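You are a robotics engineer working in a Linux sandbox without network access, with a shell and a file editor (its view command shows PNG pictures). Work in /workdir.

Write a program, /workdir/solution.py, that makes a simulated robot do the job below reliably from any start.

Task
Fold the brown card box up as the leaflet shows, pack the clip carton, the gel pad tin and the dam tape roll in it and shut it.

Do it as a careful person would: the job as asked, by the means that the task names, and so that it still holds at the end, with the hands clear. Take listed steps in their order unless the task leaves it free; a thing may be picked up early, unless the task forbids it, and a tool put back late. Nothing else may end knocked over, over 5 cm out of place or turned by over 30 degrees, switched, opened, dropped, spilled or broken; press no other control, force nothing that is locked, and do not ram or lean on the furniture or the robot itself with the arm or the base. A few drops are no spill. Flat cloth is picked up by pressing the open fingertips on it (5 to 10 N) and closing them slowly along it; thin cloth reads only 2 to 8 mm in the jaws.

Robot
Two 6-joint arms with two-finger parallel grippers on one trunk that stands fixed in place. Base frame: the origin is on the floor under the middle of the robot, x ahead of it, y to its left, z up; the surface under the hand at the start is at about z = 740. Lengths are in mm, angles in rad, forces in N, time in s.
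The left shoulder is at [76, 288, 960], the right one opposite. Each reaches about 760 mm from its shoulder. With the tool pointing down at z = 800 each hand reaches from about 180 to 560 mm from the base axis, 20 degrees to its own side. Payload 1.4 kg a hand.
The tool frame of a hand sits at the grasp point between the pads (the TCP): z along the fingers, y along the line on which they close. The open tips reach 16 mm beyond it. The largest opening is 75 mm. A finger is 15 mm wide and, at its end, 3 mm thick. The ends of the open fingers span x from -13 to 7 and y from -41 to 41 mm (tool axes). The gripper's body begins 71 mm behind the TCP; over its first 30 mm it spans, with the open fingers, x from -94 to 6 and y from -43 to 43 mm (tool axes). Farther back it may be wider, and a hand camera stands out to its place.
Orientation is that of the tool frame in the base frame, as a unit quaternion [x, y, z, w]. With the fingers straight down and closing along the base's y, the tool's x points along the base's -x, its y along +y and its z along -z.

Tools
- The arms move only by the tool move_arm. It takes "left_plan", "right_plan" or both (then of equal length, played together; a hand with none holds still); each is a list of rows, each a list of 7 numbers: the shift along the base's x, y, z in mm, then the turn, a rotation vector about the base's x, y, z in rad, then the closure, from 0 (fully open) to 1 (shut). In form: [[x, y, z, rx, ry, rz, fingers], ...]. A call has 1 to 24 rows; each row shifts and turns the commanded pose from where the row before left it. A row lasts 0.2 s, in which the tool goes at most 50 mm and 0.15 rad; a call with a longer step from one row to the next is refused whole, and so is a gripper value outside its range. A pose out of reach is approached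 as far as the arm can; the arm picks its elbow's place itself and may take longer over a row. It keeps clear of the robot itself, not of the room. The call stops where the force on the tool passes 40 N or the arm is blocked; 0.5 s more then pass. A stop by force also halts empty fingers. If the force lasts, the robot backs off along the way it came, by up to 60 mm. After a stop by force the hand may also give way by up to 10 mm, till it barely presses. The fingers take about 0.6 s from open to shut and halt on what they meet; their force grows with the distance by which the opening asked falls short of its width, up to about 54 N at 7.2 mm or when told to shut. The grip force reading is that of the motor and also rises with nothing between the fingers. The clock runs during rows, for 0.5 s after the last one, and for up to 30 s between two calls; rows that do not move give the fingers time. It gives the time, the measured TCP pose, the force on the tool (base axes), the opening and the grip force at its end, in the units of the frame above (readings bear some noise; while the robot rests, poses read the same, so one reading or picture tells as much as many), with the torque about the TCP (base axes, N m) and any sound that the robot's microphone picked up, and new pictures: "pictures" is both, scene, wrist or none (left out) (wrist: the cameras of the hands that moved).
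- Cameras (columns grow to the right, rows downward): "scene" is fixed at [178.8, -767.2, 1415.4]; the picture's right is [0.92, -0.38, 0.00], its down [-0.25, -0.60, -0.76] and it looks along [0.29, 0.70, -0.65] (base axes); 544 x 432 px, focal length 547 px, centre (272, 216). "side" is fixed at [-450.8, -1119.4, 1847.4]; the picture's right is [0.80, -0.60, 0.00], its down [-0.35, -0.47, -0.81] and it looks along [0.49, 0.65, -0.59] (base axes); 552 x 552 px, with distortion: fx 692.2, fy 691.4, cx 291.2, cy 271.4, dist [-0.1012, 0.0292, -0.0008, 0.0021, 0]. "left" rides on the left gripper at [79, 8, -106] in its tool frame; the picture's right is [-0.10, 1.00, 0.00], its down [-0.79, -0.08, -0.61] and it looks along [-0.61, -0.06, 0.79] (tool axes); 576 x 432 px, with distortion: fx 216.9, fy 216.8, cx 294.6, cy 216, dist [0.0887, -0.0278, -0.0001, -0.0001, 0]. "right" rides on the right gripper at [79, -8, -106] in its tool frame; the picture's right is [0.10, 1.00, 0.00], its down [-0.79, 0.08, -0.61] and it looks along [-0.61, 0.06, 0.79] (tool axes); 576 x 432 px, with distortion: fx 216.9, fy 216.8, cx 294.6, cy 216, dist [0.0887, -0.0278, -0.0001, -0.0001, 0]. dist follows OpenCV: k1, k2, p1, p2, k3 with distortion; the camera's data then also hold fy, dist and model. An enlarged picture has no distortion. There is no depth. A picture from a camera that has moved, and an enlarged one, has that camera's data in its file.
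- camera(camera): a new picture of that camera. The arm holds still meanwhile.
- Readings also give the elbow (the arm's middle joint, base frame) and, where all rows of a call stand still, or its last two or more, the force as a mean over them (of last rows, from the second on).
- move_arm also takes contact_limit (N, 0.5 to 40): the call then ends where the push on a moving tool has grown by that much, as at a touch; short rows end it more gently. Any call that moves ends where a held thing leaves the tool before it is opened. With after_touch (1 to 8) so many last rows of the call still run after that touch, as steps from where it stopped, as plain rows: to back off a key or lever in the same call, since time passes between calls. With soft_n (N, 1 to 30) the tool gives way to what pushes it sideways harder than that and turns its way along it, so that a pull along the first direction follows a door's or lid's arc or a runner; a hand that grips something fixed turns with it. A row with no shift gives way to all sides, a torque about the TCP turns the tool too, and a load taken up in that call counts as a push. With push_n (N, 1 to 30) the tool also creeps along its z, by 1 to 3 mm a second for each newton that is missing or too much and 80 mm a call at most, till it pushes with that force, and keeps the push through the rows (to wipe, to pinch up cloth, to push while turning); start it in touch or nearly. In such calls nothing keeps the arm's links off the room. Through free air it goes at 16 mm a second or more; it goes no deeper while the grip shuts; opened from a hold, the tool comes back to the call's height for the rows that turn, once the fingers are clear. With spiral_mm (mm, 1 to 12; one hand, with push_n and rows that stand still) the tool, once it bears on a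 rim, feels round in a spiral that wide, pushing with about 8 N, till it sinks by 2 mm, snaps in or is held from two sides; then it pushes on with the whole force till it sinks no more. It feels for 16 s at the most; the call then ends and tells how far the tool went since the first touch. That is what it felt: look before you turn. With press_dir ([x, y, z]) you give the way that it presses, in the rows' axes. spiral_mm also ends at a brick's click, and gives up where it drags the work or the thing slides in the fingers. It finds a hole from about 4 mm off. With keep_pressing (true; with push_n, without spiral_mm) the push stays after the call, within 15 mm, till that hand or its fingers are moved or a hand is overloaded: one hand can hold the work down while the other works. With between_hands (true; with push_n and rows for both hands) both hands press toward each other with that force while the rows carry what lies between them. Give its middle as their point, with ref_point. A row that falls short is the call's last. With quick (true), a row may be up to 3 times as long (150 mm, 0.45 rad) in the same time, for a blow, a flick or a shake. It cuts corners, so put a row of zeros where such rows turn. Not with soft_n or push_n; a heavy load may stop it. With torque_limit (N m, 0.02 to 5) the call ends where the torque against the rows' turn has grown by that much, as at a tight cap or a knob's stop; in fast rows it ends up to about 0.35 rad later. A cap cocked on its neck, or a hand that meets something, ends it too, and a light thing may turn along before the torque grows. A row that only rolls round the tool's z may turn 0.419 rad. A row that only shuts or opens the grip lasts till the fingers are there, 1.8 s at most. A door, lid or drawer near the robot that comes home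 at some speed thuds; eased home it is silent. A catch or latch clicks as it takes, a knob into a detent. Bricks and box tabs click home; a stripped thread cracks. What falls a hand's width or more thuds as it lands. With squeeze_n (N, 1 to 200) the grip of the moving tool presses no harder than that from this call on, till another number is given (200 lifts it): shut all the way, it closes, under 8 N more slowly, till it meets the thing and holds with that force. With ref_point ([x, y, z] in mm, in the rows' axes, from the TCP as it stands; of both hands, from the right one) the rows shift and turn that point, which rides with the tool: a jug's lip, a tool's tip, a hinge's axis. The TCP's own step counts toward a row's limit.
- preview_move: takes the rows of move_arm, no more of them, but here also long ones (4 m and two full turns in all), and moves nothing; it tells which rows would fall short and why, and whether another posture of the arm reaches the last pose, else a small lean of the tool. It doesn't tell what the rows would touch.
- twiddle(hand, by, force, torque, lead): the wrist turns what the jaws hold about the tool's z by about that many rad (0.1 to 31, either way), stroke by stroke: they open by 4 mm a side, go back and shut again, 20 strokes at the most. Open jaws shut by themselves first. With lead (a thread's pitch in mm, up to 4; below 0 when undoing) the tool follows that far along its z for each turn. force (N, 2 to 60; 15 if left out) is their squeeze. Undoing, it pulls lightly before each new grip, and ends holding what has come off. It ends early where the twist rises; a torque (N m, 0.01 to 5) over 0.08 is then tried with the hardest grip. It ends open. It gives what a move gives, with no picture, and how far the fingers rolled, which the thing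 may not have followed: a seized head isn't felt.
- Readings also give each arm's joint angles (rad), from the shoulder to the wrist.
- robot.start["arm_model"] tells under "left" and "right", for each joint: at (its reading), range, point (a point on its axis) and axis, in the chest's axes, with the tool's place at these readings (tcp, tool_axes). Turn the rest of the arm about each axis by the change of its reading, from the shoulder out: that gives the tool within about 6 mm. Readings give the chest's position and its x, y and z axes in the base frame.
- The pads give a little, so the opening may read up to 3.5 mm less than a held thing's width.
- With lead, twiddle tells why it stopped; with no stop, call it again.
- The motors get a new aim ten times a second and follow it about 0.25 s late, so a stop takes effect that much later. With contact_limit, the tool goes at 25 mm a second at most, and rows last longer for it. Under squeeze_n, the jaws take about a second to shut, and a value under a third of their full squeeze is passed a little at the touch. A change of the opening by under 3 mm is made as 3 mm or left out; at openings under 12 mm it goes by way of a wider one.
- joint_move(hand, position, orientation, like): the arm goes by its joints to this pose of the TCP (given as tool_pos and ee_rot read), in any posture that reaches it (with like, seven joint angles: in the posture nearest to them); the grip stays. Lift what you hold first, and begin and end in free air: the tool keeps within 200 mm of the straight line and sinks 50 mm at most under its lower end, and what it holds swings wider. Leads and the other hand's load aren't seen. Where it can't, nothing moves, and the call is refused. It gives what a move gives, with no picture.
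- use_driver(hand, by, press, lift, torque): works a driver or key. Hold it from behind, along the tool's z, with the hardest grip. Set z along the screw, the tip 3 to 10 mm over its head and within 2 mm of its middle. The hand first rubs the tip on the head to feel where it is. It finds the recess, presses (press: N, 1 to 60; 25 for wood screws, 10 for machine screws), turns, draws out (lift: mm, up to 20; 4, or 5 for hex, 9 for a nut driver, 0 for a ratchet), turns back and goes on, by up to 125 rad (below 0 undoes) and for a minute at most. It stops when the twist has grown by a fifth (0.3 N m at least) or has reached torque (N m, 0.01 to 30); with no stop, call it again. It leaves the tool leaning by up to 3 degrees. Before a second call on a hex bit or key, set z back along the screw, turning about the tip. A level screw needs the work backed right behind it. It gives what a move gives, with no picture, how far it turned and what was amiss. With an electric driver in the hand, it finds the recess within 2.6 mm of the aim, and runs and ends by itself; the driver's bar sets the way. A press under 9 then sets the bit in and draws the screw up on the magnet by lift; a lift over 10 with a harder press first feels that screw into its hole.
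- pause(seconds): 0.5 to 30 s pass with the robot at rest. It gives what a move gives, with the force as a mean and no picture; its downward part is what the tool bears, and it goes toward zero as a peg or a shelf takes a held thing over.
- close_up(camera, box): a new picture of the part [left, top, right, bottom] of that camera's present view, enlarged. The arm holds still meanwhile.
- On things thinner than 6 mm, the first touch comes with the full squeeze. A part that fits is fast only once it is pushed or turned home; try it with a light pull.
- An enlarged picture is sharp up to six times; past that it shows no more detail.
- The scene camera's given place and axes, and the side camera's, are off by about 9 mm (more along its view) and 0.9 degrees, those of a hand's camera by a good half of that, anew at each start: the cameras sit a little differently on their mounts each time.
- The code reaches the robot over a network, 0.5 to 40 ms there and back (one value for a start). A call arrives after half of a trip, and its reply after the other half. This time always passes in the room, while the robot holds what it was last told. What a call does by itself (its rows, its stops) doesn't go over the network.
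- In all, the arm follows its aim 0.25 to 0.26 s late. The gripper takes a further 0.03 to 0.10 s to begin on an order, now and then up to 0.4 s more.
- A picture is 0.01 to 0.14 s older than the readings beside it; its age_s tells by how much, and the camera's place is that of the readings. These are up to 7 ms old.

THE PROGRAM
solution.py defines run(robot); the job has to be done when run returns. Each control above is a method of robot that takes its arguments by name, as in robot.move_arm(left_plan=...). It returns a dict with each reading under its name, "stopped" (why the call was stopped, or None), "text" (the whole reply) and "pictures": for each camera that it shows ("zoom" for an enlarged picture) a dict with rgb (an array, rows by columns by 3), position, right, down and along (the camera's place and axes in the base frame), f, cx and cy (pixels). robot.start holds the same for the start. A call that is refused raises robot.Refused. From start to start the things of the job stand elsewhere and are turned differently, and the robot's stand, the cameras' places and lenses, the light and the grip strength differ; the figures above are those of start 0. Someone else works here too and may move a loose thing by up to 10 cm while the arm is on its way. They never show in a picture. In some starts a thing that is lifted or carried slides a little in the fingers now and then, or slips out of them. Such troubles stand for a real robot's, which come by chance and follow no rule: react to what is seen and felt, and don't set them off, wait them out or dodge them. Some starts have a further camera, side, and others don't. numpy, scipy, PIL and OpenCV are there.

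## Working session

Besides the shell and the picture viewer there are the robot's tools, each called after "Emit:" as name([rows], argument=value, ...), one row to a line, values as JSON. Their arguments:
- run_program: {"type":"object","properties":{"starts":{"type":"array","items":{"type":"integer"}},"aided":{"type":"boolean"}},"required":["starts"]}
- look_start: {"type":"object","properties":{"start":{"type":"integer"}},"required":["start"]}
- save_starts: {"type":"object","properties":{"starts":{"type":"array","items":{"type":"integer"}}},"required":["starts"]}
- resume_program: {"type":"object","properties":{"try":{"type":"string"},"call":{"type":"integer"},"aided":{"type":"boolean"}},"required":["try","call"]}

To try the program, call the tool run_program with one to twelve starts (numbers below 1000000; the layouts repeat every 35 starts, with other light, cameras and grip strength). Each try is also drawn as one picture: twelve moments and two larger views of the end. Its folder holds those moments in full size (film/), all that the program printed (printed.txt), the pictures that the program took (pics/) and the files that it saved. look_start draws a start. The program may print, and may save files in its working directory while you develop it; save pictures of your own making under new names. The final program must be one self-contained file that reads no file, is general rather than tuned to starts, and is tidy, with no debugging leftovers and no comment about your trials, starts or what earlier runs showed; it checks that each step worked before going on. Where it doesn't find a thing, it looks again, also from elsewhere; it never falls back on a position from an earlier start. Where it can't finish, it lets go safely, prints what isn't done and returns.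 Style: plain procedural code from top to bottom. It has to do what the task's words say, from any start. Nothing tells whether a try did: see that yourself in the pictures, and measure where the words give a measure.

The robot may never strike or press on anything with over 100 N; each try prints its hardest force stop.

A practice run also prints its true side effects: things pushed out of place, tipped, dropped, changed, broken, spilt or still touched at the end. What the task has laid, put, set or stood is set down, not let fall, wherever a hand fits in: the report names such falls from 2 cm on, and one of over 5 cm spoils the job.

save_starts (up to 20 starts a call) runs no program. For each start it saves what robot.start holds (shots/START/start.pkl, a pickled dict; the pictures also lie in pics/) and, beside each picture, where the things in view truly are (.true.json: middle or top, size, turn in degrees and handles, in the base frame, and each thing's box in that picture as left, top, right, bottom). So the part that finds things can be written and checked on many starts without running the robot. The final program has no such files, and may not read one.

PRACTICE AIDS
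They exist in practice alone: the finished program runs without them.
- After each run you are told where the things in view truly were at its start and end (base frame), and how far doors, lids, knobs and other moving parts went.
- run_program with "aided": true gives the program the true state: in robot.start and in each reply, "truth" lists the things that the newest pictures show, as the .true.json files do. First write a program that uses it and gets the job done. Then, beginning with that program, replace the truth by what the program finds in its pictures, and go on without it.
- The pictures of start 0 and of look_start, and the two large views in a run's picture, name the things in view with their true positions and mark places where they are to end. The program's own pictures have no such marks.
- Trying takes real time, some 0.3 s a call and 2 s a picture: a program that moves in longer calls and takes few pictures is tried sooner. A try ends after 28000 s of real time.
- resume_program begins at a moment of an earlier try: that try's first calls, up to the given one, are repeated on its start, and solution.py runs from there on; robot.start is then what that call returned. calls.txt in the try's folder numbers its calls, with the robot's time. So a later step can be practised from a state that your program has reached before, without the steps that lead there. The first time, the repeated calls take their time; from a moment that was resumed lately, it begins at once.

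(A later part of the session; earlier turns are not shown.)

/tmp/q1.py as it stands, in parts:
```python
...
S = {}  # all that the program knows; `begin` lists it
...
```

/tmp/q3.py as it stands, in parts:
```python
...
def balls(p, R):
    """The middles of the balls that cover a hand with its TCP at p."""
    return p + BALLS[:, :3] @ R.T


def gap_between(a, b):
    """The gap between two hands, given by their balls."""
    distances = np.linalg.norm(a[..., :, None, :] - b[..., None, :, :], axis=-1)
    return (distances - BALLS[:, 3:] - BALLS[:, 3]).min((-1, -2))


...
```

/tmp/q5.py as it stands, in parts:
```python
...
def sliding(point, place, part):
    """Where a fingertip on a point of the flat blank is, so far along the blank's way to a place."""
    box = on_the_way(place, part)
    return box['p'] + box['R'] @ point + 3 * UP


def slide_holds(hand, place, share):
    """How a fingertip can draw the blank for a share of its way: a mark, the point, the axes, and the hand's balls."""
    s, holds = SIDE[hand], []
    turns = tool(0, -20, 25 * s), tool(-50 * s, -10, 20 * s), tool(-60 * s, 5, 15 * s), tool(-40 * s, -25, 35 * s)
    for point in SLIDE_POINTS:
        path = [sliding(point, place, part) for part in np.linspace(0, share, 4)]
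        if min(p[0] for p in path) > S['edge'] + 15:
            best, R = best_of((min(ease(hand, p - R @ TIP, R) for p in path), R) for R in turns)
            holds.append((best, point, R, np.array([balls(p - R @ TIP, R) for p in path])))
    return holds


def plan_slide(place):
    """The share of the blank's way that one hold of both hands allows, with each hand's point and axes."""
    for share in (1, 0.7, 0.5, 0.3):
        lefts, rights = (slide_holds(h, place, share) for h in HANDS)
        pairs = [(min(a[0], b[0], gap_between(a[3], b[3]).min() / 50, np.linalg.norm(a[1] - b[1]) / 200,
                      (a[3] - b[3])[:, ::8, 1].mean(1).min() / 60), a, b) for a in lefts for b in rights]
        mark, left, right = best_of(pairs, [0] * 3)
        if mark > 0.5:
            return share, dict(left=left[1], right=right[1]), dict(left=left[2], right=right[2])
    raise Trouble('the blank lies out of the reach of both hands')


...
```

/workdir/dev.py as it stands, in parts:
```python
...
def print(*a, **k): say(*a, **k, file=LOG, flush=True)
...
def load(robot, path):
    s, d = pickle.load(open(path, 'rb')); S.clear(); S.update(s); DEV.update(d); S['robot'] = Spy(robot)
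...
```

```bash
cd /workdir && grep -B6 -A6 "STOP 210" runs/104_start32/log.txt | cut -c1-200; python - <<'E'
import glob,re,numpy as np
F=[]
for f in glob.glob('runs/095_*/log.txt')+glob.glob('runs/104_*/log.txt')+glob.glob('runs/089_*/log.txt'):
    step=''
    for l in open(f):
        if l.startswith('>'): step=' '.join(l.split()[2:-2])
        m=re.match(r'\s+hold (\w+) \[(.*)\] (\S+)',l)
        if m: v=np.array(eval(m[2])); F.append((np.linalg.norm(v),f[5:18],step,m[1],v.tolist(),m[3]))
F.sort(reverse=True); print(len(F),np.percentile([f[0] for f in F],[0,10,50,90,100]))
for f in F[:12]: print(f)
E
grep -h "STOP" runs/089_*/log.txt runs/095_*/log.txt runs/104_*/log.txt | grep "40 N\|blocked" | sed 's/STOP [0-9]* //' | cut -c1-90 | sort | uniq -c
```

```text
   hold left [-0.4, 3.3, 24.5] 2.5
  seen #20 0.79 339 5 -91.3 rs=83 | err 0.3 0.8 0.6 
> 194 shift_by_side [358.   0.   0.] t 537
  seen #21 0.81 352 2 -1.1  | err 0.4 0.5 0.7 
> 201 fold_ear left back ear t 562
   hold right [-3.5, -2.4, 27.3] 4.0
   STOP 210 grip_card:1290 stopped in row 1 (right hand): the force on the tool passed its limit at 40 N (the readings are from after the stop); the commanded pose is now the measured one []
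Drawing back: a move was cut short (stopped in row 1 (right hand): the force on the tool passed its limit at 40 N (the readings are from after the stop); the commanded pose is now the measured one)
  seen #22 0.84 353 3 -0.2 lbe=4 | err 0.4 0.0 0.3 
> 217 fold_ear left back ear t 596
   hold right [-2.0, -3.6, 25.4] 4.7
  seen #23 0.83 353 3 0.0 lbe=90 | err 0.3 0.2 0.7 
> 233 fold_ear right back ear t 644
181 [19.13426246 22.90567615 24.80342718 26.56821409 28.47349645]
(np.float64(28.473496448451847), '089_start70/l', 'fold_ear right front ear', 'left', [-5.2, 2.3, 27.9], '3.5')
(np.float64(28.287983314474715), '095_start119/', 'fold_ear left front ear', 'left', [-3.4, 3.2, 27.9], '4.8')
(np.float64(27.899462360411178), '095_start116/', 'fold_ear right back ear', 'right', [-2.5, -2.2, 27.7], '5.7')
(np.float64(27.656463982223034), '089_start70/l', 'fold_ear left front ear', 'left', [-3.4, 1.6, 27.4], '3.7')
(np.float64(27.627884464793897), '104_start32/l', 'fold_ear left back ear', 'right', [-3.5, -2.4, 27.3], '4.0')
(np.float64(27.487087877765443), '095_start120/', 'fold_ear right front ear', 'left', [-5.9, 2.8, 26.7], '4.3')
(np.float64(27.33056896590336), '095_start119/', 'push_over left side', 'right', [-0.6, -2.6, 27.2], '2.0')
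(np.float64(27.299267389437397), '089_start75/l', 'fold_ear right front ear', 'left', [-1.0, 2.1, 27.2], '4.6')
(np.float64(27.225539480421688), '089_start82/l', 'fold_ear right back ear', 'right', [-5.3, -0.5, 26.7], '3.2')
(np.float64(27.11198996754019), '104_start32/l', 'fold_ear right front ear', 'left', [-5.5, 1.6, 26.5], '3.9')
(np.float64(27.097232330996462), '095_start116/', 'fold_ear left back ear', 'right', [-4.7, -3.9, 26.4], '4.8')
(np.float64(26.99203586245395), '095_start119/', 'fold_ear right front ear', 'left', [-5.8, 1.8, 26.3], '4.3')
      1    grip_card:1290 stopped in row 1 (right hand): the force on the tool passed its limit at
      1    hold_down:1164 stopped in row 6 (left hand): the force on the tool passed its limit at 
      1    hold_down:1180 stopped in row 6 (right hand): the force on the tool passed its limit at
      1    slide_blank:1055 stopped in row 12 (right hand): the force on the tool passed its limit
      2    slide_blank:1055 stopped in row 18 (right hand): the arm was blocked (hand on something
      1    slide_blank:1060 stopped in row 3 (left hand): the force on the tool passed its limit a
      1    slide_blank:1060 stopped in row 3 (right hand): the arm was blocked (hand on something 
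      1    slide_blank:1071 stopped in row 18 (right hand): the arm was blocked (hand on something
      1    slide_blank:1071 stopped in row 4 (left hand): the force on the tool passed its limit a
      1    slide_blank:1076 stopped in row 3 (right hand): the arm was blocked (hand on something 
```

```bash
cd /workdir && python - <<'E'
s=open('q5.py').read()
s=s.replace('''"""How a fingertip can draw the blank for a share of its way: a mark, the point, the axes, and the hand's balls."""''','''"""How a fingertip can draw the blank for a share of its way: a mark, the point, the axes, the path, the balls."""''')
s=s.replace("path = [sliding(point, place, part) for part in np.linspace(0, share, 4)]\n        if min(p[0] for p in path) > S['edge'] + 15:","path = np.array([sliding(point, place, part) for part in np.linspace(0, share, 4)])\n        if path[:, 0].min() > S['edge'] + 15:")
s=s.replace("holds.append((best, point, R, np.array(","holds.append((best, point, R, path, np.array(")
s=s.replace("gap_between(a[3], b[3]).min() / 50","gap_between(a[4], b[4]).min() / 50").replace("(a[3] - b[3])[:, ::8, 1].mean(1).min() / 60","(a[3] - b[3])[:, 1].min() / 60")
open('q5.py','w').write(s)
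E
./mk.sh q1.py q2.py q3.py q4.py q7.py q8.py q5.py q6.py; python lint.py | grep -v "^shadow\|^unused local"; for f in 3 5 6 8; do diff v2/q$f.py q$f.py | grep '^>' ; done; python t36.py slide_blank 104 | cut -c1-110
```

```text
unused globals {'run'}
dups set()
long [] blank3 [] trailing []
S keys ['arm', 'axes', 'base', 'box', 'busy', 'cal', 'cams', 'clicks', 'edge', 'lens', 'locked', 'origin', 'reply', 'robot', 'scene', 'spots', 'things', 'tips', 'views']
longest [(23, 'begin'), (25, 'carry'), (25, 'find_tips'), (25, 'sample'), (27, 'fold_ear'), (29, 'align'), (30, 'raise_front'), (44, 'refine')]
> # Balls that cover an open hand, from its fingertips to its wrist: middle in the tool's axes, and radius.
> BALLS = np.array([[x, y * s, z, radius] for s in (1, -1) for x, y, z, radius in (
>     (1, 36, 14, 10), (-9, 42, -31, 19), (-38, 37, -50, 27), (-74, 31, -79, 31), (-9, 31, -73, 32), (-44, 0, -130, 45),
>     (86, 0, -127, 16), (-42, 0, -175, 41))], float)
> BAR = vec(0, 0, 827), vec(159, 429, 38)  # the middle and half the size of the robot's crossbar, which the arms shun
>     """Above 0 where a pose of the TCP is in reach and clear of the robot's crossbar, 1 where it is well so."""
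>     reach = margin(hand, p, R) / 0.3
>     if reach < 0:
>         return reach
>     p, R, joints, _ = forward(hand, joints_for(hand, p, R))
>     beyond = np.abs(np.vstack([balls(p, R), joints[3]]) - BAR[0]) - BAR[1]
>     gap = (np.linalg.norm(np.maximum(beyond, 0), axis=1) - np.r_[BALLS[:, 3], 50]).min()
>     return min(reach, (gap - 8) / 40, 1.0)
>     """How a fingertip can draw the blank for a share of its way: a mark, the point, the axes, the path, the balls."""
>         path = np.array([sliding(point, place, part) for part in np.linspace(0, share, 4)])
>         if path[:, 0].min() > S['edge'] + 15:
>             best, R = best_of((min(ease(hand, p - R @ TIP, R) for p in path), R) for R in turns)
>             holds.append((best, point, R, path, np.array([balls(p - R @ TIP, R) for p in path])))
>         pairs = [(min(a[0], b[0], gap_between(a[4], b[4]).min() / 50, np.linalg.norm(a[1] - b[1]) / 200,
>                       (a[3] - b[3])[:, 1].min() / 60), a, b) for a in lefts for b in rights]
>         return min(ease(hand, t + T @ point, T @ R) for t, T in checks) - 1.5 * (1 + R[2, 2]) - abs(point[1]) / 150
> def hovering(R):
>     """From a hold to where the hand waits and looks: back along fingers that point at the robot, else straight up."""
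>     return 75 * (-R[:, 2] if R[0, 2] < 0 else UP)
> 
> 
>         reach = min(ease(hand, p + lift, R) for lift in (0, 20 * UP, hovering(R)))
>         above = way(spot[:3] + GRASP * UP + hovering(first), first, 0, at=np.zeros(3))
>     move({hand: way(p + 0.4 * hovering(first), first, closure(min(width + 18, 75)))})
> def drag(name, goal):
>     """Draw a thing that no hand can take some way towards a goal, with the shut fingertips on its top."""
>     spot, points, options = S['things'][name], obstacles(name), []
>     shift = (goal[:3] - spot[:3]) * [1, 1, 0]
>     first = spot[:3] + SIZES[name][2] * UP - 6 * unit(shift)  # behind its middle, so that it doesn't tip
>     last = first + shift * min(90 / np.linalg.norm(shift), 1)
>     leans = (0, 0), (15, 0), (-15, 0), (30, 0), (-30, 0), (0, 30), (0, 45), (0, 60)
>     for R in [about(UP, turn) @ tool(0, *lean) for turn in range(-180, 180, 15) for lean in leans]:
>         room = min(clearance(p - R @ TIP, R, 0, points) for p in (first, last)) / 6
>         for hand in HANDS:
>             mark = min(room, *(ease(hand, p - R @ TIP, R) for p in (first + 0.4 * hovering(R), first, last)))
>             if mark > 0.1:
>                 options.append((mark - R[2, 2], hand, R))
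>     if not options:
>         raise Trouble(f'no hand reaches the {name}')
>     _, hand, R = best_of(options)
>     travel({OTHER[hand]: parked(OTHER[hand]), hand: way(first + 0.4 * hovering(R), R, 1, at=TIP)})
>     move({hand: [way(first), way(force=-6 * UP)]}, speed=40)
>     move({hand: way(last, force=3 * unit(shift) - 6 * UP)}, speed=60)
>     move({hand: [way(force=np.zeros(3)), way(last + 0.4 * hovering(R))]}, speed=80)
> 
> 
>     """Carry a thing to the nearest free spot beside the working room, or else draw it nearer to the hands."""
>     drag(name, vec(430, np.clip(here[1], -450, 450), TABLE))
> def put_in(name):
>     """Carry a thing to its place in the box. Where no hand can, get it to where one can."""
>     goal = packed_spot(name)
>     if plan_carry(name, goal):
>         carry(name, goal)
>     elif is_in_box(S['things'][name]):
>         drag(name, goal)
>     else:
>         set_aside(name, place_for('lid'))
> 
> 
>         attempt(put_in, name)
> def is_in_box(spot):
>     return encloses(PANELS['base'][3], *((spot[:3] - S['box']['p']) @ S['box']['R'])[:2])
> 
> 
>         score[:int(S['edge'] / step)] = score[380:] = score[:, :65] = score[:, -65:] = -1
>     spot[2] += 3 * is_in_box(spot)
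>     if not is_round(name):  # seen aslant it looks about square, so it may lie crosswise
>         other = fit_thing(name, cam, mask, spot + [0, 0, 0, 90])
>         if other[0] > share + 0.05:
>             share, spot = other
>         if match < 0.42:
104_start23 64   24 h100 [ 2. -1. -0.]  ->   24 h100 [ 2. -1. -0.]  []
104_start23 75   21 h 87 [ 2. -2.  1.]  ->   72 h 67 [ 1. -1.  1.]  []
104_start24 56    9 h102 [2. 1. 0.]  ->    9 h102 [2. 1. 0.]  []
104_start26 75   48 h 67 [ 2. -0.  1.]  ->   48 h 67 [ 2. -0.  1.]  []
104_start28 35   26 h 77 [ 2. -1.  0.]  ->   26 h 77 [ 2. -1.  0.]  []
104_start28 46   41 h 94 [ 1.  0. -0.]  ->   41 h 94 [ 1.  0. -0.]  []
104_start28 55   43 h 94 [1. 1. 1.]  ->   43 h 94 [1. 1. 1.]  []
104_start29 55   50 h 87 [0. 1. 0.]  ->   50 h 87 [0. 1. 0.]  []
104_start29 66   49 h 87 [0. 1. 0.]  ->   49 h 87 [0. 1. 0.]  []
104_start32 62   -9 h 81 [ 20.  54. -50.]  ->    3 h 74 [ 20.  54. -50.]  []
104_start32 74   21 h101 [ 0.  1. -0.]  ->   21 h 71 [ 0.  1. -0.]  []
104_start32 85   31 h100 [ 1.  0. -0.]  ->   79 h 70 [ 0.  1. -0.]  []
104_start32 96   31 h100 [1. 1. 0.]  ->   79 h 71 [1. 1. 0.]  []
104_start32 107   26 h102 [2. 0. 0.]  ->   70 h 72 [2. 0. 0.]  []
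```

```bash
cd /workdir && cat > t41.py <<'E'
"""how near the hands come to the leaflet"""
from t36 import *
G=N; S=G['S']
G['spot_thing']=lambda n,cam:(1,S['things'][n]); G['in_base']=lambda v:None; G['hand_view']=lambda h,p:None
for d in sorted(sum([glob.glob(f'runs/{a}_*') for a in sys.argv[1:]],[])):
    fs=sorted(glob.glob(d+'/ck_[0-9]*.pkl'),key=lambda f:int(re.findall(r'\d+',f)[-1])); ck,dev=pickle.load(open(fs[-1],'rb')); t=dev['truth'].get('leaflet'); out=[]
    for f in fs:
        ck,dev=pickle.load(open(f,'rb')); step,arg=dev['step'].split(' ',1)
        if step not in('carry','put_in'): continue
        S.clear(); S.update(ck); goal=G['packed_spot'](arg); plan=G['plan_carry'](arg,goal)
        if not plan: out.append('none'); continue
        h,a,b=plan; path=G['route'](h,arg,(S['things'][arg][:3]+20*G['UP'],a),(goal[:3]+20*G['UP'],b))
        B=np.vstack([G['balls'](w['p'],w['R'])+np.c_[G['BALLS'][:,3],np.zeros((16,2))] for w in path]); out.append(f"{B[B[:,0].argmax()]} z{max(w['p'][2] for w in path)-760:.0f}")
    print(d[5:],'edge',ck['edge'],t and (t['centre'],t.get('yaw'),t.get('size')),*out,flush=True)
E
timeout 570 python t41.py 095 104
```

```text
095_start107 edge 172 None [487.   9. 880.] z65 [ 580. -371.  828.] z64 [480. 425. 857.] z161
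095_start110 edge 284 ([916.0, -8.0, 873.0], -90.0, [420.0, 193.0, 265.0]) [ 569. -406.  852.] z65 [ 620. -372.  828.] z64 [591. 434. 851.] z156
095_start112 edge 284 None [ 509. -372.  861.] z65 [ 509. -280.  861.] z65 [ 581. -372.  828.] z64 [590. 392. 857.] z161
095_start116 edge 224 None [ 526. -358.  861.] z65 [488.   7. 896.] z64 [508. 430. 857.] z161
095_start118 edge 220 None [ 520. -234.  861.] z65 [ 618. -400.  857.] z64 [543. 431. 857.] z161
095_start119 edge 328 None [ 544. -390.  852.] z65 [ 593. -414.  828.] z64 [654. 521. 888.] z156
095_start120 edge 184 None [ 530. -314.  852.] z65 [ 616. -380.  857.] z64 [445. -18. 904.] z163
095_start121 edge 160 ([723.0, 175.0, 873.0], -76.0, [420.0, 193.0, 265.0]) [ 505. -373.  861.] z65 [485.  -9. 896.] z64 [507. 478. 857.] z160
095_start122 edge 224 None [ 552. -409.  852.] z65 [ 606. -375.  828.] z64 [508. 382. 857.] z161
095_start124 edge 232 None [ 496. -115.  907.] z65 [ 551. -397.  857.] z64 [542. 382. 857.] z162
095_start125 edge 216 ([854.0, -57.0, 873.0], -93.0, [420.0, 193.0, 265.0]) [489.  14. 880.] z65 [ 601. -485.  857.] z64 [540. 381. 857.] z159
095_start127 edge 172 None [ 527. -313.  852.] z65 [ 614. -379.  857.] z64 [508. 379. 857.] z159
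104_start23 edge 168 None [ 525. -291.  852.] z65 [476.   6. 896.] z64 [544. 397. 857.] z159
104_start24 edge 228 ([857.0, 115.0, 873.0], -93.0, [420.0, 193.0, 265.0]) [ 551. -363.  852.] z65 [489.   9. 896.] z64 [510. 415. 835.] z163
104_start26 edge 272 None [ 504. -343.  861.] z65 [ 602. -372.  828.] z64 [540. 382. 857.] z160
104_start28 edge 164 None [492.   9. 875.] z65 [ 514. -406.  857.] z64 [536. 390. 857.] z162
104_start29 edge 156 None [ 518. -325.  861.] z65 [489. -17. 896.] z64 [468. -34. 882.] z160
104_start32 edge 228 ([828.0, 159.0, 873.0], -81.0, [420.0, 193.0, 265.0]) [ 551. -330.  852.] z65 [485.  11. 896.] z64 [538. 387. 857.] z160
```

```bash
cd /workdir && ls -d runs/*/ | wc -l; grep -l "set_aside\|carry" runs/*/log.txt | wc -l; grep -c "grasp" runs/*/log.txt | awk -F: '{s+=$2} END {print s" grasps"}'; for f in $(grep -l "STOP.*carry.*left the tool\|STOP.*settle.*left the tool" runs/*/log.txt); do echo $f; grep -B4 -A5 "STOP.*carry.*left the tool" $f | cut -c1-210; done | head -70
```

```text
179
67
349 grasps
runs/095_start112/log.txt
  found #31 +1 carton [ 412. -410.  740.   45.] err 2 -2 1
> 353 carry clip carton t 1002
  hover #32 0.98 carton [ 411.  -409.5  740.    45. ] err 1 -2 1
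   grasp [(46.3, 8.6)]
   STOP 361 carry:1647 stopped in row 10 (right hand): the held thing left the tool; the commanded pose is now the measured one []
Drawing back: a move was cut short (stopped in row 10 (right hand): the held thing left the tool; the commanded pose is now the measured one)
  seen #33 0.78 381 -22 -0.6  | err 1.3 -0.8 -0.2 
  found #34 +1 carton [ 419. -329.  740.   55.] err 1 -2 0
> 369 carry clip carton t 1040
  hover #35 0.98 carton [ 419.5 -328.5  740.    55. ] err 1 -2 0
```

```bash
cd /workdir && cp solution.py final_v3.py && cp q[1-8].py v3/ && tail -22 solution.py | head -5 && wc -l solution.py
```

```text
        box=flat_box(400, 0, 0),  # the state of the box; a stand-in until the box is found
        things={},  # each thing's spot
        origin=None, axes=None,  # of the crease that is worked on
        clicks=0, locked=False)  # how many clicks have been heard, and whether the front wall's tabs are home
    pictures = robot.start['pictures']
2090 solution.py
```

Emit:
run_program(starts=[199,204,210,213,216,219,222,225,228,231,236,243])

```text
start 199: the program ran to its end; ended at 1281 s after 476 calls; force stops 1, the hardest at 40 N; side effects: none; picture: runs/105_start199/film.png
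truly, at the start (base frame, mm): brown card box middle [380.0, 81.0, 741.0], turned -52.0 degrees; clip carton middle [694.0, -174.0, 750.0], turned 141.0 degrees; brown card box inside top [381.0, 82.0, 743.0], turned -52.0 degrees; gel pad tin middle [469.0, -201.0, 749.0], turned -180.0 degrees; dam tape roll middle [395.0, 365.0, 749.0], turned -55.0 degrees; brown card box left side middle [312.0, 169.0, 741.0], turned to 0.0 degrees (shut 90.0, open 0.0); brown card box left front ear middle [237.0, 111.0, 741.0], turned to -0.0 degrees (shut 90.0, open 0.0); brown card box left back ear middle [386.0, 226.0, 741.0], turned to 0.0 degrees (shut 90.0, open 0.0); brown card box front wall middle [306.0, 24.0, 741.0], turned to -0.0 degrees (shut 90.0, open 0.0); brown card box wall top middle [284.0, 7.0, 741.0], turned to -0.0 degrees (shut 90.0, open 0.0); brown card box back wall middle [454.0, 138.0, 741.0], turned to -0.0 degrees (shut 90.0, open 0.0); brown card box inner wall middle [262.0, -10.0, 741.0], turned to 0.0 degrees (shut 90.0, open 0.0); brown card box left lid wing middle [466.0, 274.0, 741.0], turned to 0.0 degrees (shut 90.0, open 0.0); brown card box right side middle [448.0, -7.0, 741.0], turned to -0.0 degrees (shut 90.0, open 0.0); brown card box lid middle [525.0, 192.0, 741.0], turned to -0.0 degrees (shut 90.0, open 0.0); brown card box right front ear middle [373.0, -65.0, 741.0], turned to -0.0 degrees (shut 90.0, open 0.0)
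truly, at the end (base frame, mm): brown card box middle [374.0, -29.0, 741.0], turned -2.0 degrees; clip carton middle [421.0, -31.0, 753.0], turned -92.0 degrees; brown card box inside top [374.0, -27.0, 743.0], turned -2.0 degrees; gel pad tin middle [363.0, -2.0, 752.0], turned 179.0 degrees; dam tape roll middle [325.0, -47.0, 752.0], turned -57.0 degrees; brown card box wall top middle [372.0, -95.0, 791.0], turned to 88.2 degrees (shut 90.0, open 0.0); brown card box left front ear middle [315.0, -93.0, 766.0], turned to 89.6 degrees (shut 90.0, open 0.0); brown card box front wall middle [372.0, -98.0, 766.0], turned to 89.4 degrees (shut 90.0, open 0.0); brown card box inner wall middle [372.0, -91.0, 767.0], turned to 90.9 degrees (shut 90.0, open 0.0); brown card box lid flap middle [372.0, -86.0, 770.0], turned to 86.7 degrees (shut 90.0, open 0.0); brown card box right front ear middle [430.0, -96.0, 766.0], turned to 89.6 degrees (shut 90.0, open 0.0); brown card box left back ear middle [318.0, 39.0, 766.0], turned to 89.5 degrees (shut 90.0, open 0.0); brown card box back wall middle [376.0, 41.0, 766.0], turned to 87.4 degrees (shut 90.0, open 0.0); brown card box left side middle [288.0, -26.0, 766.0], turned to 90.7 degrees (shut 90.0, open 0.0); brown card box left lid wing middle [292.0, -22.0, 772.0], turned to 88.4 degrees (shut 90.0, open 0.0); brown card box lid middle [374.0, -22.0, 790.0], turned to 92.9 degrees (shut 90.0, open 0.0)
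truly, parts that move: brown card box left side turns from 90 (shut) to 0 (open) degrees: 0 at the start, 0 to 139.2 on the way, 90.7 at the end; brown card box left front ear turns from 90 (shut) to 0 (open) degrees: -0 at the start, -9.7 to 153.8 on the way, 89.6 at the end; brown card box left back ear turns from 90 (shut) to 0 (open) degrees: 0 at the start, -9.7 to 154.1 on the way, 89.5 at the end; brown card box front wall turns from 90 (shut) to 0 (open) degrees: -0 at the start, -1 to 91 on the way, 89.4 at the end; brown card box wall top turns from 90 (shut) to 0 (open) degrees: -0 at the start, -0.6 to 98.3 on the way, 88.2 at the end; brown card box back wall turns from 90 (shut) to 0 (open) degrees: -0 at the start, -2 to 90.5 on the way, 87.4 at the end; brown card box inner wall turns from 90 (shut) to 0 (open) degrees: 0 at the start, 0 to 111.2 on the way, 90.9 at the end; brown card box left lid wing turns from 90 (shut) to 0 (open) degrees: 0 at the start, 0 to 150 on the way, 88.4 at the end
Drawing back: a move was cut short (stopped in row 14 (right hand): the force on the tool passed its limit at 40 N (the readings are from after the stop); the commanded pose is now the measured one)
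The box is folded, packed and shut.

start 204: the program ran to its end; ended at 1319 s after 499 calls; force stops 0; side effects: none; picture: runs/105_start204/film.png
truly, at the start (base frame, mm): brown card box middle [365.0, 159.0, 741.0], turned -128.0 degrees; clip carton middle [270.0, -55.0, 750.0], turned 13.0 degrees; brown card box inside top [367.0, 158.0, 743.0], turned -128.0 degrees; gel pad tin middle [262.0, -209.0, 749.0], turned -128.0 degrees; dam tape roll middle [224.0, 369.0, 749.0], turned 138.0 degrees; brown card box right back ear middle [372.0, 14.0, 741.0], turned to 0.0 degrees (shut 90.0, open 0.0); brown card box right side middle [298.0, 71.0, 741.0], turned to 0.0 degrees (shut 90.0, open 0.0); brown card box right lid wing middle [451.0, -33.0, 741.0], turned to 0.0 degrees (shut 90.0, open 0.0); brown card box right front ear middle [222.0, 129.0, 741.0], turned to -0.0 degrees (shut 90.0, open 0.0); brown card box wall top middle [269.0, 233.0, 741.0], turned to -0.0 degrees (shut 90.0, open 0.0); brown card box inner wall middle [247.0, 250.0, 741.0], turned to -0.0 degrees (shut 90.0, open 0.0); brown card box front wall middle [291.0, 216.0, 741.0], turned to -0.0 degrees (shut 90.0, open 0.0); brown card box left front ear middle [358.0, 305.0, 741.0], turned to -0.0 degrees (shut 90.0, open 0.0); brown card box back wall middle [440.0, 102.0, 741.0], turned to -0.0 degrees (shut 90.0, open 0.0); brown card box left side middle [433.0, 247.0, 741.0], turned to 0.0 degrees (shut 90.0, open 0.0); brown card box lid middle [510.0, 48.0, 741.0], turned to -0.0 degrees (shut 90.0, open 0.0)
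truly, at the end (base frame, mm): brown card box middle [386.0, -31.0, 741.0], turned 0.0 degrees; clip carton middle [432.0, -32.0, 753.0], turned 91.0 degrees; brown card box inside top [386.0, -29.0, 743.0], turned 0.0 degrees; gel pad tin middle [375.0, -8.0, 752.0], turned -96.0 degrees; dam tape roll middle [340.0, -51.0, 752.0], turned 135.0 degrees; brown card box wall top middle [386.0, -97.0, 791.0], turned to 87.9 degrees (shut 90.0, open 0.0); brown card box left front ear middle [329.0, -97.0, 765.0], turned to 89.6 degrees (shut 90.0, open 0.0); brown card box front wall middle [386.0, -100.0, 766.0], turned to 89.4 degrees (shut 90.0, open 0.0); brown card box inner wall middle [386.0, -93.0, 767.0], turned to 91.3 degrees (shut 90.0, open 0.0); brown card box lid flap middle [386.0, -89.0, 768.0], turned to 86.1 degrees (shut 90.0, open 0.0); brown card box right front ear middle [444.0, -96.0, 766.0], turned to 89.6 degrees (shut 90.0, open 0.0); brown card box left side middle [300.0, -32.0, 766.0], turned to 91.0 degrees (shut 90.0, open 0.0); brown card box left lid wing middle [303.0, -27.0, 771.0], turned to 88.9 degrees (shut 90.0, open 0.0); brown card box left back ear middle [327.0, 35.0, 765.0], turned to 89.5 degrees (shut 90.0, open 0.0); brown card box lid middle [386.0, -24.0, 789.0], turned to 93.6 degrees (shut 90.0, open 0.0); brown card box back wall middle [385.0, 39.0, 766.0], turned to 87.5 degrees (shut 90.0, open 0.0)
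truly, parts that move: brown card box right back ear turns from 90 (shut) to 0 (open) degrees: 0 at the start, -8.6 to 153.6 on the way, 89.4 at the end; brown card box right side turns from 90 (shut) to 0 (open) degrees: 0 at the start, 0 to 138.7 on the way, 89.4 at the end; brown card box right lid wing turns from 90 (shut) to 0 (open) degrees: 0 at the start, -0.3 to 150.2 on the way, 88.4 at the end; brown card box right front ear turns from 90 (shut) to 0 (open) degrees: -0 at the start, -8.7 to 153.7 on the way, 89.6 at the end; brown card box wall top turns from 90 (shut) to 0 (open) degrees: -0 at the start, -0.4 to 98.2 on the way, 87.9 at the end; brown card box inner wall turns from 90 (shut) to 0 (open) degrees: -0 at the start, -0 to 110.9 on the way, 91.3 at the end; brown card box front wall turns from 90 (shut) to 0 (open) degrees: -0 at the start, -2.8 to 90.7 on the way, 89.4 at the end; brown card box left front ear turns from 90 (shut) to 0 (open) degrees: -0 at the start, -7.2 to 153.6 on the way, 89.6 at the end
Drawing back: the hand missed the gel pad tin
The box is folded, packed and shut.

start 210: the program ran to its end; ended at 1196 s after 444 calls; force stops 0; side effects: none; picture: runs/105_start210/film.png
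truly, at the start (base frame, mm): brown card box middle [493.0, -165.0, 741.0], turned -3.0 degrees; clip carton middle [290.0, 75.0, 750.0], turned 175.0 degrees; brown card box inside top [493.0, -164.0, 743.0], turned -3.0 degrees; gel pad tin middle [468.0, -421.0, 749.0], turned 92.0 degrees; dam tape roll middle [348.0, 253.0, 749.0], turned -4.0 degrees; brown card box left front ear middle [377.0, -254.0, 741.0], turned to -0.0 degrees (shut 90.0, open 0.0); brown card box left side middle [382.0, -159.0, 741.0], turned to -0.0 degrees (shut 90.0, open 0.0); brown card box left back ear middle [387.0, -66.0, 741.0], turned to 0.0 degrees (shut 90.0, open 0.0); brown card box front wall middle [487.0, -259.0, 741.0], turned to -0.0 degrees (shut 90.0, open 0.0); brown card box wall top middle [486.0, -287.0, 741.0], turned to -0.0 degrees (shut 90.0, open 0.0); brown card box left lid wing middle [403.0, 25.0, 741.0], turned to 0.0 degrees (shut 90.0, open 0.0); brown card box inner wall middle [484.0, -314.0, 741.0], turned to 0.0 degrees (shut 90.0, open 0.0); brown card box back wall middle [498.0, -72.0, 741.0], turned to -0.0 degrees (shut 90.0, open 0.0); brown card box lid middle [503.0, 17.0, 741.0], turned to -0.0 degrees (shut 90.0, open 0.0); brown card box right front ear middle [598.0, -266.0, 741.0], turned to -0.0 degrees (shut 90.0, open 0.0); brown card box lid flap middle [507.0, 101.0, 741.0], turned to 0.0 degrees (shut 90.0, open 0.0)
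truly, at the end (base frame, mm): brown card box middle [373.0, -29.0, 741.0], turned -2.0 degrees; clip carton middle [416.0, -26.0, 753.0], turned 90.0 degrees; brown card box inside top [373.0, -28.0, 743.0], turned -2.0 degrees; gel pad tin middle [365.0, -3.0, 752.0], turned 91.0 degrees; dam tape roll middle [324.0, -45.0, 752.0], turned -4.0 degrees; brown card box left front ear middle [314.0, -94.0, 766.0], turned to 89.6 degrees (shut 90.0, open 0.0); brown card box wall top middle [371.0, -95.0, 791.0], turned to 90.4 degrees (shut 90.0, open 0.0); brown card box front wall middle [371.0, -99.0, 766.0], turned to 89.4 degrees (shut 90.0, open 0.0); brown card box inner wall middle [371.0, -91.0, 766.0], turned to 88.8 degrees (shut 90.0, open 0.0); brown card box lid flap middle [372.0, -87.0, 769.0], turned to 86.6 degrees (shut 90.0, open 0.0); brown card box right front ear middle [429.0, -97.0, 766.0], turned to 89.6 degrees (shut 90.0, open 0.0); brown card box left back ear middle [316.0, 38.0, 766.0], turned to 89.4 degrees (shut 90.0, open 0.0); brown card box back wall middle [375.0, 41.0, 766.0], turned to 87.4 degrees (shut 90.0, open 0.0); brown card box left side middle [286.0, -27.0, 766.0], turned to 89.3 degrees (shut 90.0, open 0.0); brown card box left lid wing middle [291.0, -23.0, 772.0], turned to 89.1 degrees (shut 90.0, open 0.0); brown card box lid middle [373.0, -22.0, 790.0], turned to 93.0 degrees (shut 90.0, open 0.0)
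truly, parts that move: brown card box left front ear turns from 90 (shut) to 0 (open) degrees: -0 at the start, -10.1 to 153.3 on the way, 89.6 at the end; brown card box left side turns from 90 (shut) to 0 (open) degrees: -0 at the start, -0 to 139.4 on the way, 89.3 at the end; brown card box left back ear turns from 90 (shut) to 0 (open) degrees: 0 at the start, -10 to 153.5 on the way, 89.4 at the end; brown card box front wall turns from 90 (shut) to 0 (open) degrees: -0 at the start, -1.9 to 90.8 on the way, 89.4 at the end; brown card box wall top turns from 90 (shut) to 0 (open) degrees: -0 at the start, -0.5 to 97.3 on the way, 90.4 at the end; brown card box left lid wing turns from 90 (shut) to 0 (open) degrees: 0 at the start, 0 to 151.1 on the way, 89.1 at the end; brown card box inner wall turns from 90 (shut) to 0 (open) degrees: 0 at the start, 0 to 105.2 on the way, 88.8 at the end; brown card box back wall turns from 90 (shut) to 0 (open) degrees: -0 at the start, -1.1 to 90.5 on the way, 87.4 at the end
The box is folded, packed and shut.

start 213: the program ran to its end; ended at 1149 s after 423 calls; force stops 0; side effects: none; picture: runs/105_start213/film.png
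truly, at the start (base frame, mm): brown card box middle [315.0, 111.0, 741.0], turned -98.0 degrees; clip carton middle [367.0, -286.0, 750.0], turned -19.0 degrees; brown card box inside top [317.0, 111.0, 743.0], turned -98.0 degrees; gel pad tin middle [457.0, -133.0, 749.0], turned -148.0 degrees; dam tape roll middle [415.0, 521.0, 749.0], turned -67.0 degrees; brown card box left side middle [331.0, 221.0, 741.0], turned to 0.0 degrees (shut 90.0, open 0.0); brown card box right side middle [299.0, 1.0, 741.0], turned to 0.0 degrees (shut 90.0, open 0.0); brown card box right front ear middle [205.0, 14.0, 741.0], turned to -0.0 degrees (shut 90.0, open 0.0); brown card box left back ear middle [423.0, 208.0, 741.0], turned to 0.0 degrees (shut 90.0, open 0.0); brown card box left front ear middle [237.0, 234.0, 741.0], turned to -0.0 degrees (shut 90.0, open 0.0); brown card box right back ear middle [392.0, -12.0, 741.0], turned to 0.0 degrees (shut 90.0, open 0.0); brown card box back wall middle [408.0, 98.0, 741.0], turned to -0.0 degrees (shut 90.0, open 0.0); brown card box front wall middle [222.0, 124.0, 741.0], turned to -0.0 degrees (shut 90.0, open 0.0); brown card box wall top middle [195.0, 128.0, 741.0], turned to -0.0 degrees (shut 90.0, open 0.0); brown card box left lid wing middle [512.0, 184.0, 741.0], turned to 0.0 degrees (shut 90.0, open 0.0); brown card box inner wall middle [167.0, 132.0, 741.0], turned to -0.0 degrees (shut 90.0, open 0.0)
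truly, at the end (base frame, mm): brown card box middle [377.0, -36.0, 741.0], turned -2.0 degrees; clip carton middle [424.0, -43.0, 753.0], turned 87.0 degrees; brown card box inside top [377.0, -35.0, 743.0], turned -2.0 degrees; gel pad tin middle [370.0, -14.0, 752.0], turned -104.0 degrees; dam tape roll middle [330.0, -54.0, 752.0], turned -67.0 degrees; brown card box left front ear middle [319.0, -101.0, 765.0], turned to 89.6 degrees (shut 90.0, open 0.0); brown card box wall top middle [376.0, -102.0, 791.0], turned to 89.6 degrees (shut 90.0, open 0.0); brown card box front wall middle [375.0, -106.0, 766.0], turned to 89.4 degrees (shut 90.0, open 0.0); brown card box inner wall middle [376.0, -99.0, 766.0], turned to 89.6 degrees (shut 90.0, open 0.0); brown card box lid flap middle [376.0, -94.0, 768.0], turned to 86.9 degrees (shut 90.0, open 0.0); brown card box right front ear middle [433.0, -104.0, 766.0], turned to 89.6 degrees (shut 90.0, open 0.0); brown card box left back ear middle [321.0, 31.0, 765.0], turned to 89.5 degrees (shut 90.0, open 0.0); brown card box back wall middle [379.0, 33.0, 766.0], turned to 88.3 degrees (shut 90.0, open 0.0); brown card box left side middle [291.0, -34.0, 766.0], turned to 91.2 degrees (shut 90.0, open 0.0); brown card box left lid wing middle [295.0, -30.0, 771.0], turned to 88.9 degrees (shut 90.0, open 0.0); brown card box lid middle [377.0, -30.0, 789.0], turned to 92.9 degrees (shut 90.0, open 0.0)
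truly, parts that move: brown card box left side turns from 90 (shut) to 0 (open) degrees: 0 at the start, 0 to 139.1 on the way, 91.2 at the end; brown card box right side turns from 90 (shut) to 0 (open) degrees: 0 at the start, 0 to 141.1 on the way, 89.4 at the end; brown card box right front ear turns from 90 (shut) to 0 (open) degrees: -0 at the start, -13.7 to 152.2 on the way, 89.6 at the end; brown card box left back ear turns from 90 (shut) to 0 (open) degrees: 0 at the start, -9.4 to 153.9 on the way, 89.5 at the end; brown card box left front ear turns from 90 (shut) to 0 (open) degrees: -0 at the start, -9.4 to 153.8 on the way, 89.6 at the end; brown card box right back ear turns from 90 (shut) to 0 (open) degrees: 0 at the start, -13.6 to 153.5 on the way, 89.5 at the end; brown card box back wall turns from 90 (shut) to 0 (open) degrees: -0 at the start, -1.3 to 90.5 on the way, 88.3 at the end; brown card box front wall turns from 90 (shut) to 0 (open) degrees: -0 at the start, -2.5 to 90.8 on the way, 89.4 at the end
The box is folded, packed and shut.

start 216: the program ran to its end; ended at 310 s after 113 calls; force stops 0; side effects: none; picture: runs/105_start216/film.png
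truly, at the start (base frame, mm): brown card box middle [500.0, -35.0, 741.0], turned -135.0 degrees; clip carton middle [419.0, -306.0, 750.0], turned 60.0 degrees; brown card box inside top [501.0, -36.0, 743.0], turned -135.0 degrees; gel pad tin middle [429.0, -201.0, 749.0], turned -110.0 degrees; dam tape roll middle [456.0, 244.0, 749.0], turned -59.0 degrees; brown card box inner wall middle [395.0, 71.0, 741.0], turned to 0.0 degrees (shut 90.0, open 0.0); brown card box right front ear middle [354.0, -46.0, 741.0], turned to -0.0 degrees (shut 90.0, open 0.0); brown card box wall top middle [414.0, 51.0, 741.0], turned to -0.0 degrees (shut 90.0, open 0.0); brown card box front wall middle [434.0, 31.0, 741.0], turned to -0.0 degrees (shut 90.0, open 0.0); brown card box right side middle [421.0, -113.0, 741.0], turned to -0.0 degrees (shut 90.0, open 0.0); brown card box right back ear middle [487.0, -180.0, 741.0], turned to 0.0 degrees (shut 90.0, open 0.0); brown card box left front ear middle [512.0, 110.0, 741.0], turned to -0.0 degrees (shut 90.0, open 0.0); brown card box right lid wing middle [559.0, -237.0, 741.0], turned to 0.0 degrees (shut 90.0, open 0.0); brown card box left side middle [579.0, 43.0, 741.0], turned to -0.0 degrees (shut 90.0, open 0.0); brown card box back wall middle [566.0, -102.0, 741.0], turned to -0.0 degrees (shut 90.0, open 0.0); brown card box lid middle [628.0, -165.0, 741.0], turned to -0.0 degrees (shut 90.0, open 0.0)
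truly, at the end (base frame, mm): brown card box middle [500.0, -35.0, 741.0], turned -135.0 degrees; clip carton middle [403.0, -411.0, 750.0], turned 60.0 degrees; brown card box inside top [501.0, -36.0, 743.0], turned -135.0 degrees; gel pad tin middle [428.0, -313.0, 765.0], turned 89.0 degrees; dam tape roll middle [456.0, 244.0, 749.0], turned -59.0 degrees; brown card box right back ear middle [487.0, -180.0, 741.0], turned to 0.0 degrees (shut 90.0, open 0.0); brown card box right side middle [421.0, -113.0, 741.0], turned to -0.0 degrees (shut 90.0, open 0.0); brown card box right lid wing middle [559.0, -237.0, 741.0], turned to 0.0 degrees (shut 90.0, open 0.0); brown card box inner wall middle [395.0, 71.0, 741.0], turned to 0.0 degrees (shut 90.0, open 0.0); brown card box right front ear middle [354.0, -46.0, 741.0], turned to -0.0 degrees (shut 90.0, open 0.0); brown card box left front ear middle [512.0, 110.0, 741.0], turned to -0.0 degrees (shut 90.0, open 0.0); brown card box wall top middle [414.0, 51.0, 741.0], turned to -0.0 degrees (shut 90.0, open 0.0); brown card box front wall middle [434.0, 31.0, 741.0], turned to -0.0 degrees (shut 90.0, open 0.0); brown card box back wall middle [566.0, -102.0, 741.0], turned to -0.0 degrees (shut 90.0, open 0.0); brown card box lid middle [628.0, -165.0, 741.0], turned to -0.0 degrees (shut 90.0, open 0.0)
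truly, parts that move: brown card box inner wall turns from 90 (shut) to 0 (open) degrees: 0 at the start, 0 to 0 on the way, 0 at the end; brown card box right front ear turns from 90 (shut) to 0 (open) degrees: -0 at the start, -0 to -0 on the way, -0 at the end; brown card box wall top turns from 90 (shut) to 0 (open) degrees: -0 at the start, -0 to -0 on the way, -0 at the end; brown card box front wall turns from 90 (shut) to 0 (open) degrees: -0 at the start, -0 to -0 on the way, -0 at the end; brown card box right side turns from 90 (shut) to 0 (open) degrees: -0 at the start, -0 to -0 on the way, -0 at the end; brown card box right back ear turns from 90 (shut) to 0 (open) degrees: 0 at the start, 0 to 0 on the way, 0 at the end; brown card box left front ear turns from 90 (shut) to 0 (open) degrees: -0 at the start, -0 to -0 on the way, -0 at the end; brown card box right lid wing turns from 90 (shut) to 0 (open) degrees: 0 at the start, 0 to 0 on the way, 0 at the end
Drawing back: the hand missed the gel pad tin
Drawing back: the hand missed the gel pad tin
Drawing back: the hand missed the gel pad tin
Drawing back: the hand missed the gel pad tin
Drawing back: the hand missed the gel pad tin
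Giving up: the gel pad tin is in the way. Not done: making room for the box, folding the sides up, folding the ears in, rolling the front wall, folding the back wall, the wings and the flap, packing, shutting the lid

start 219: the program ran to its end; ended at 1342 s after 524 calls; force stops 1, the hardest at 40 N; side effects: none; picture: runs/105_start219/film.png
truly, at the start (base frame, mm): brown card box middle [475.0, -27.0, 741.0], turned -26.0 degrees; clip carton middle [362.0, -280.0, 750.0], turned -78.0 degrees; brown card box inside top [476.0, -26.0, 743.0], turned -26.0 degrees; gel pad tin middle [541.0, -247.0, 749.0], turned -145.0 degrees; dam tape roll middle [461.0, 353.0, 749.0], turned -136.0 degrees; brown card box inner wall middle [410.0, -161.0, 741.0], turned to 0.0 degrees (shut 90.0, open 0.0); brown card box left back ear middle [417.0, 106.0, 741.0], turned to 0.0 degrees (shut 90.0, open 0.0); brown card box wall top middle [422.0, -136.0, 741.0], turned to -0.0 degrees (shut 90.0, open 0.0); brown card box left side middle [375.0, 22.0, 741.0], turned to -0.0 degrees (shut 90.0, open 0.0); brown card box front wall middle [434.0, -111.0, 741.0], turned to -0.0 degrees (shut 90.0, open 0.0); brown card box left front ear middle [334.0, -63.0, 741.0], turned to -0.0 degrees (shut 90.0, open 0.0); brown card box left lid wing middle [467.0, 183.0, 741.0], turned to 0.0 degrees (shut 90.0, open 0.0); brown card box right front ear middle [533.0, -161.0, 741.0], turned to -0.0 degrees (shut 90.0, open 0.0); brown card box back wall middle [517.0, 57.0, 741.0], turned to -0.0 degrees (shut 90.0, open 0.0); brown card box lid middle [556.0, 137.0, 741.0], turned to -0.0 degrees (shut 90.0, open 0.0); brown card box right side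 middle [575.0, -76.0, 741.0], turned to -0.0 degrees (shut 90.0, open 0.0)
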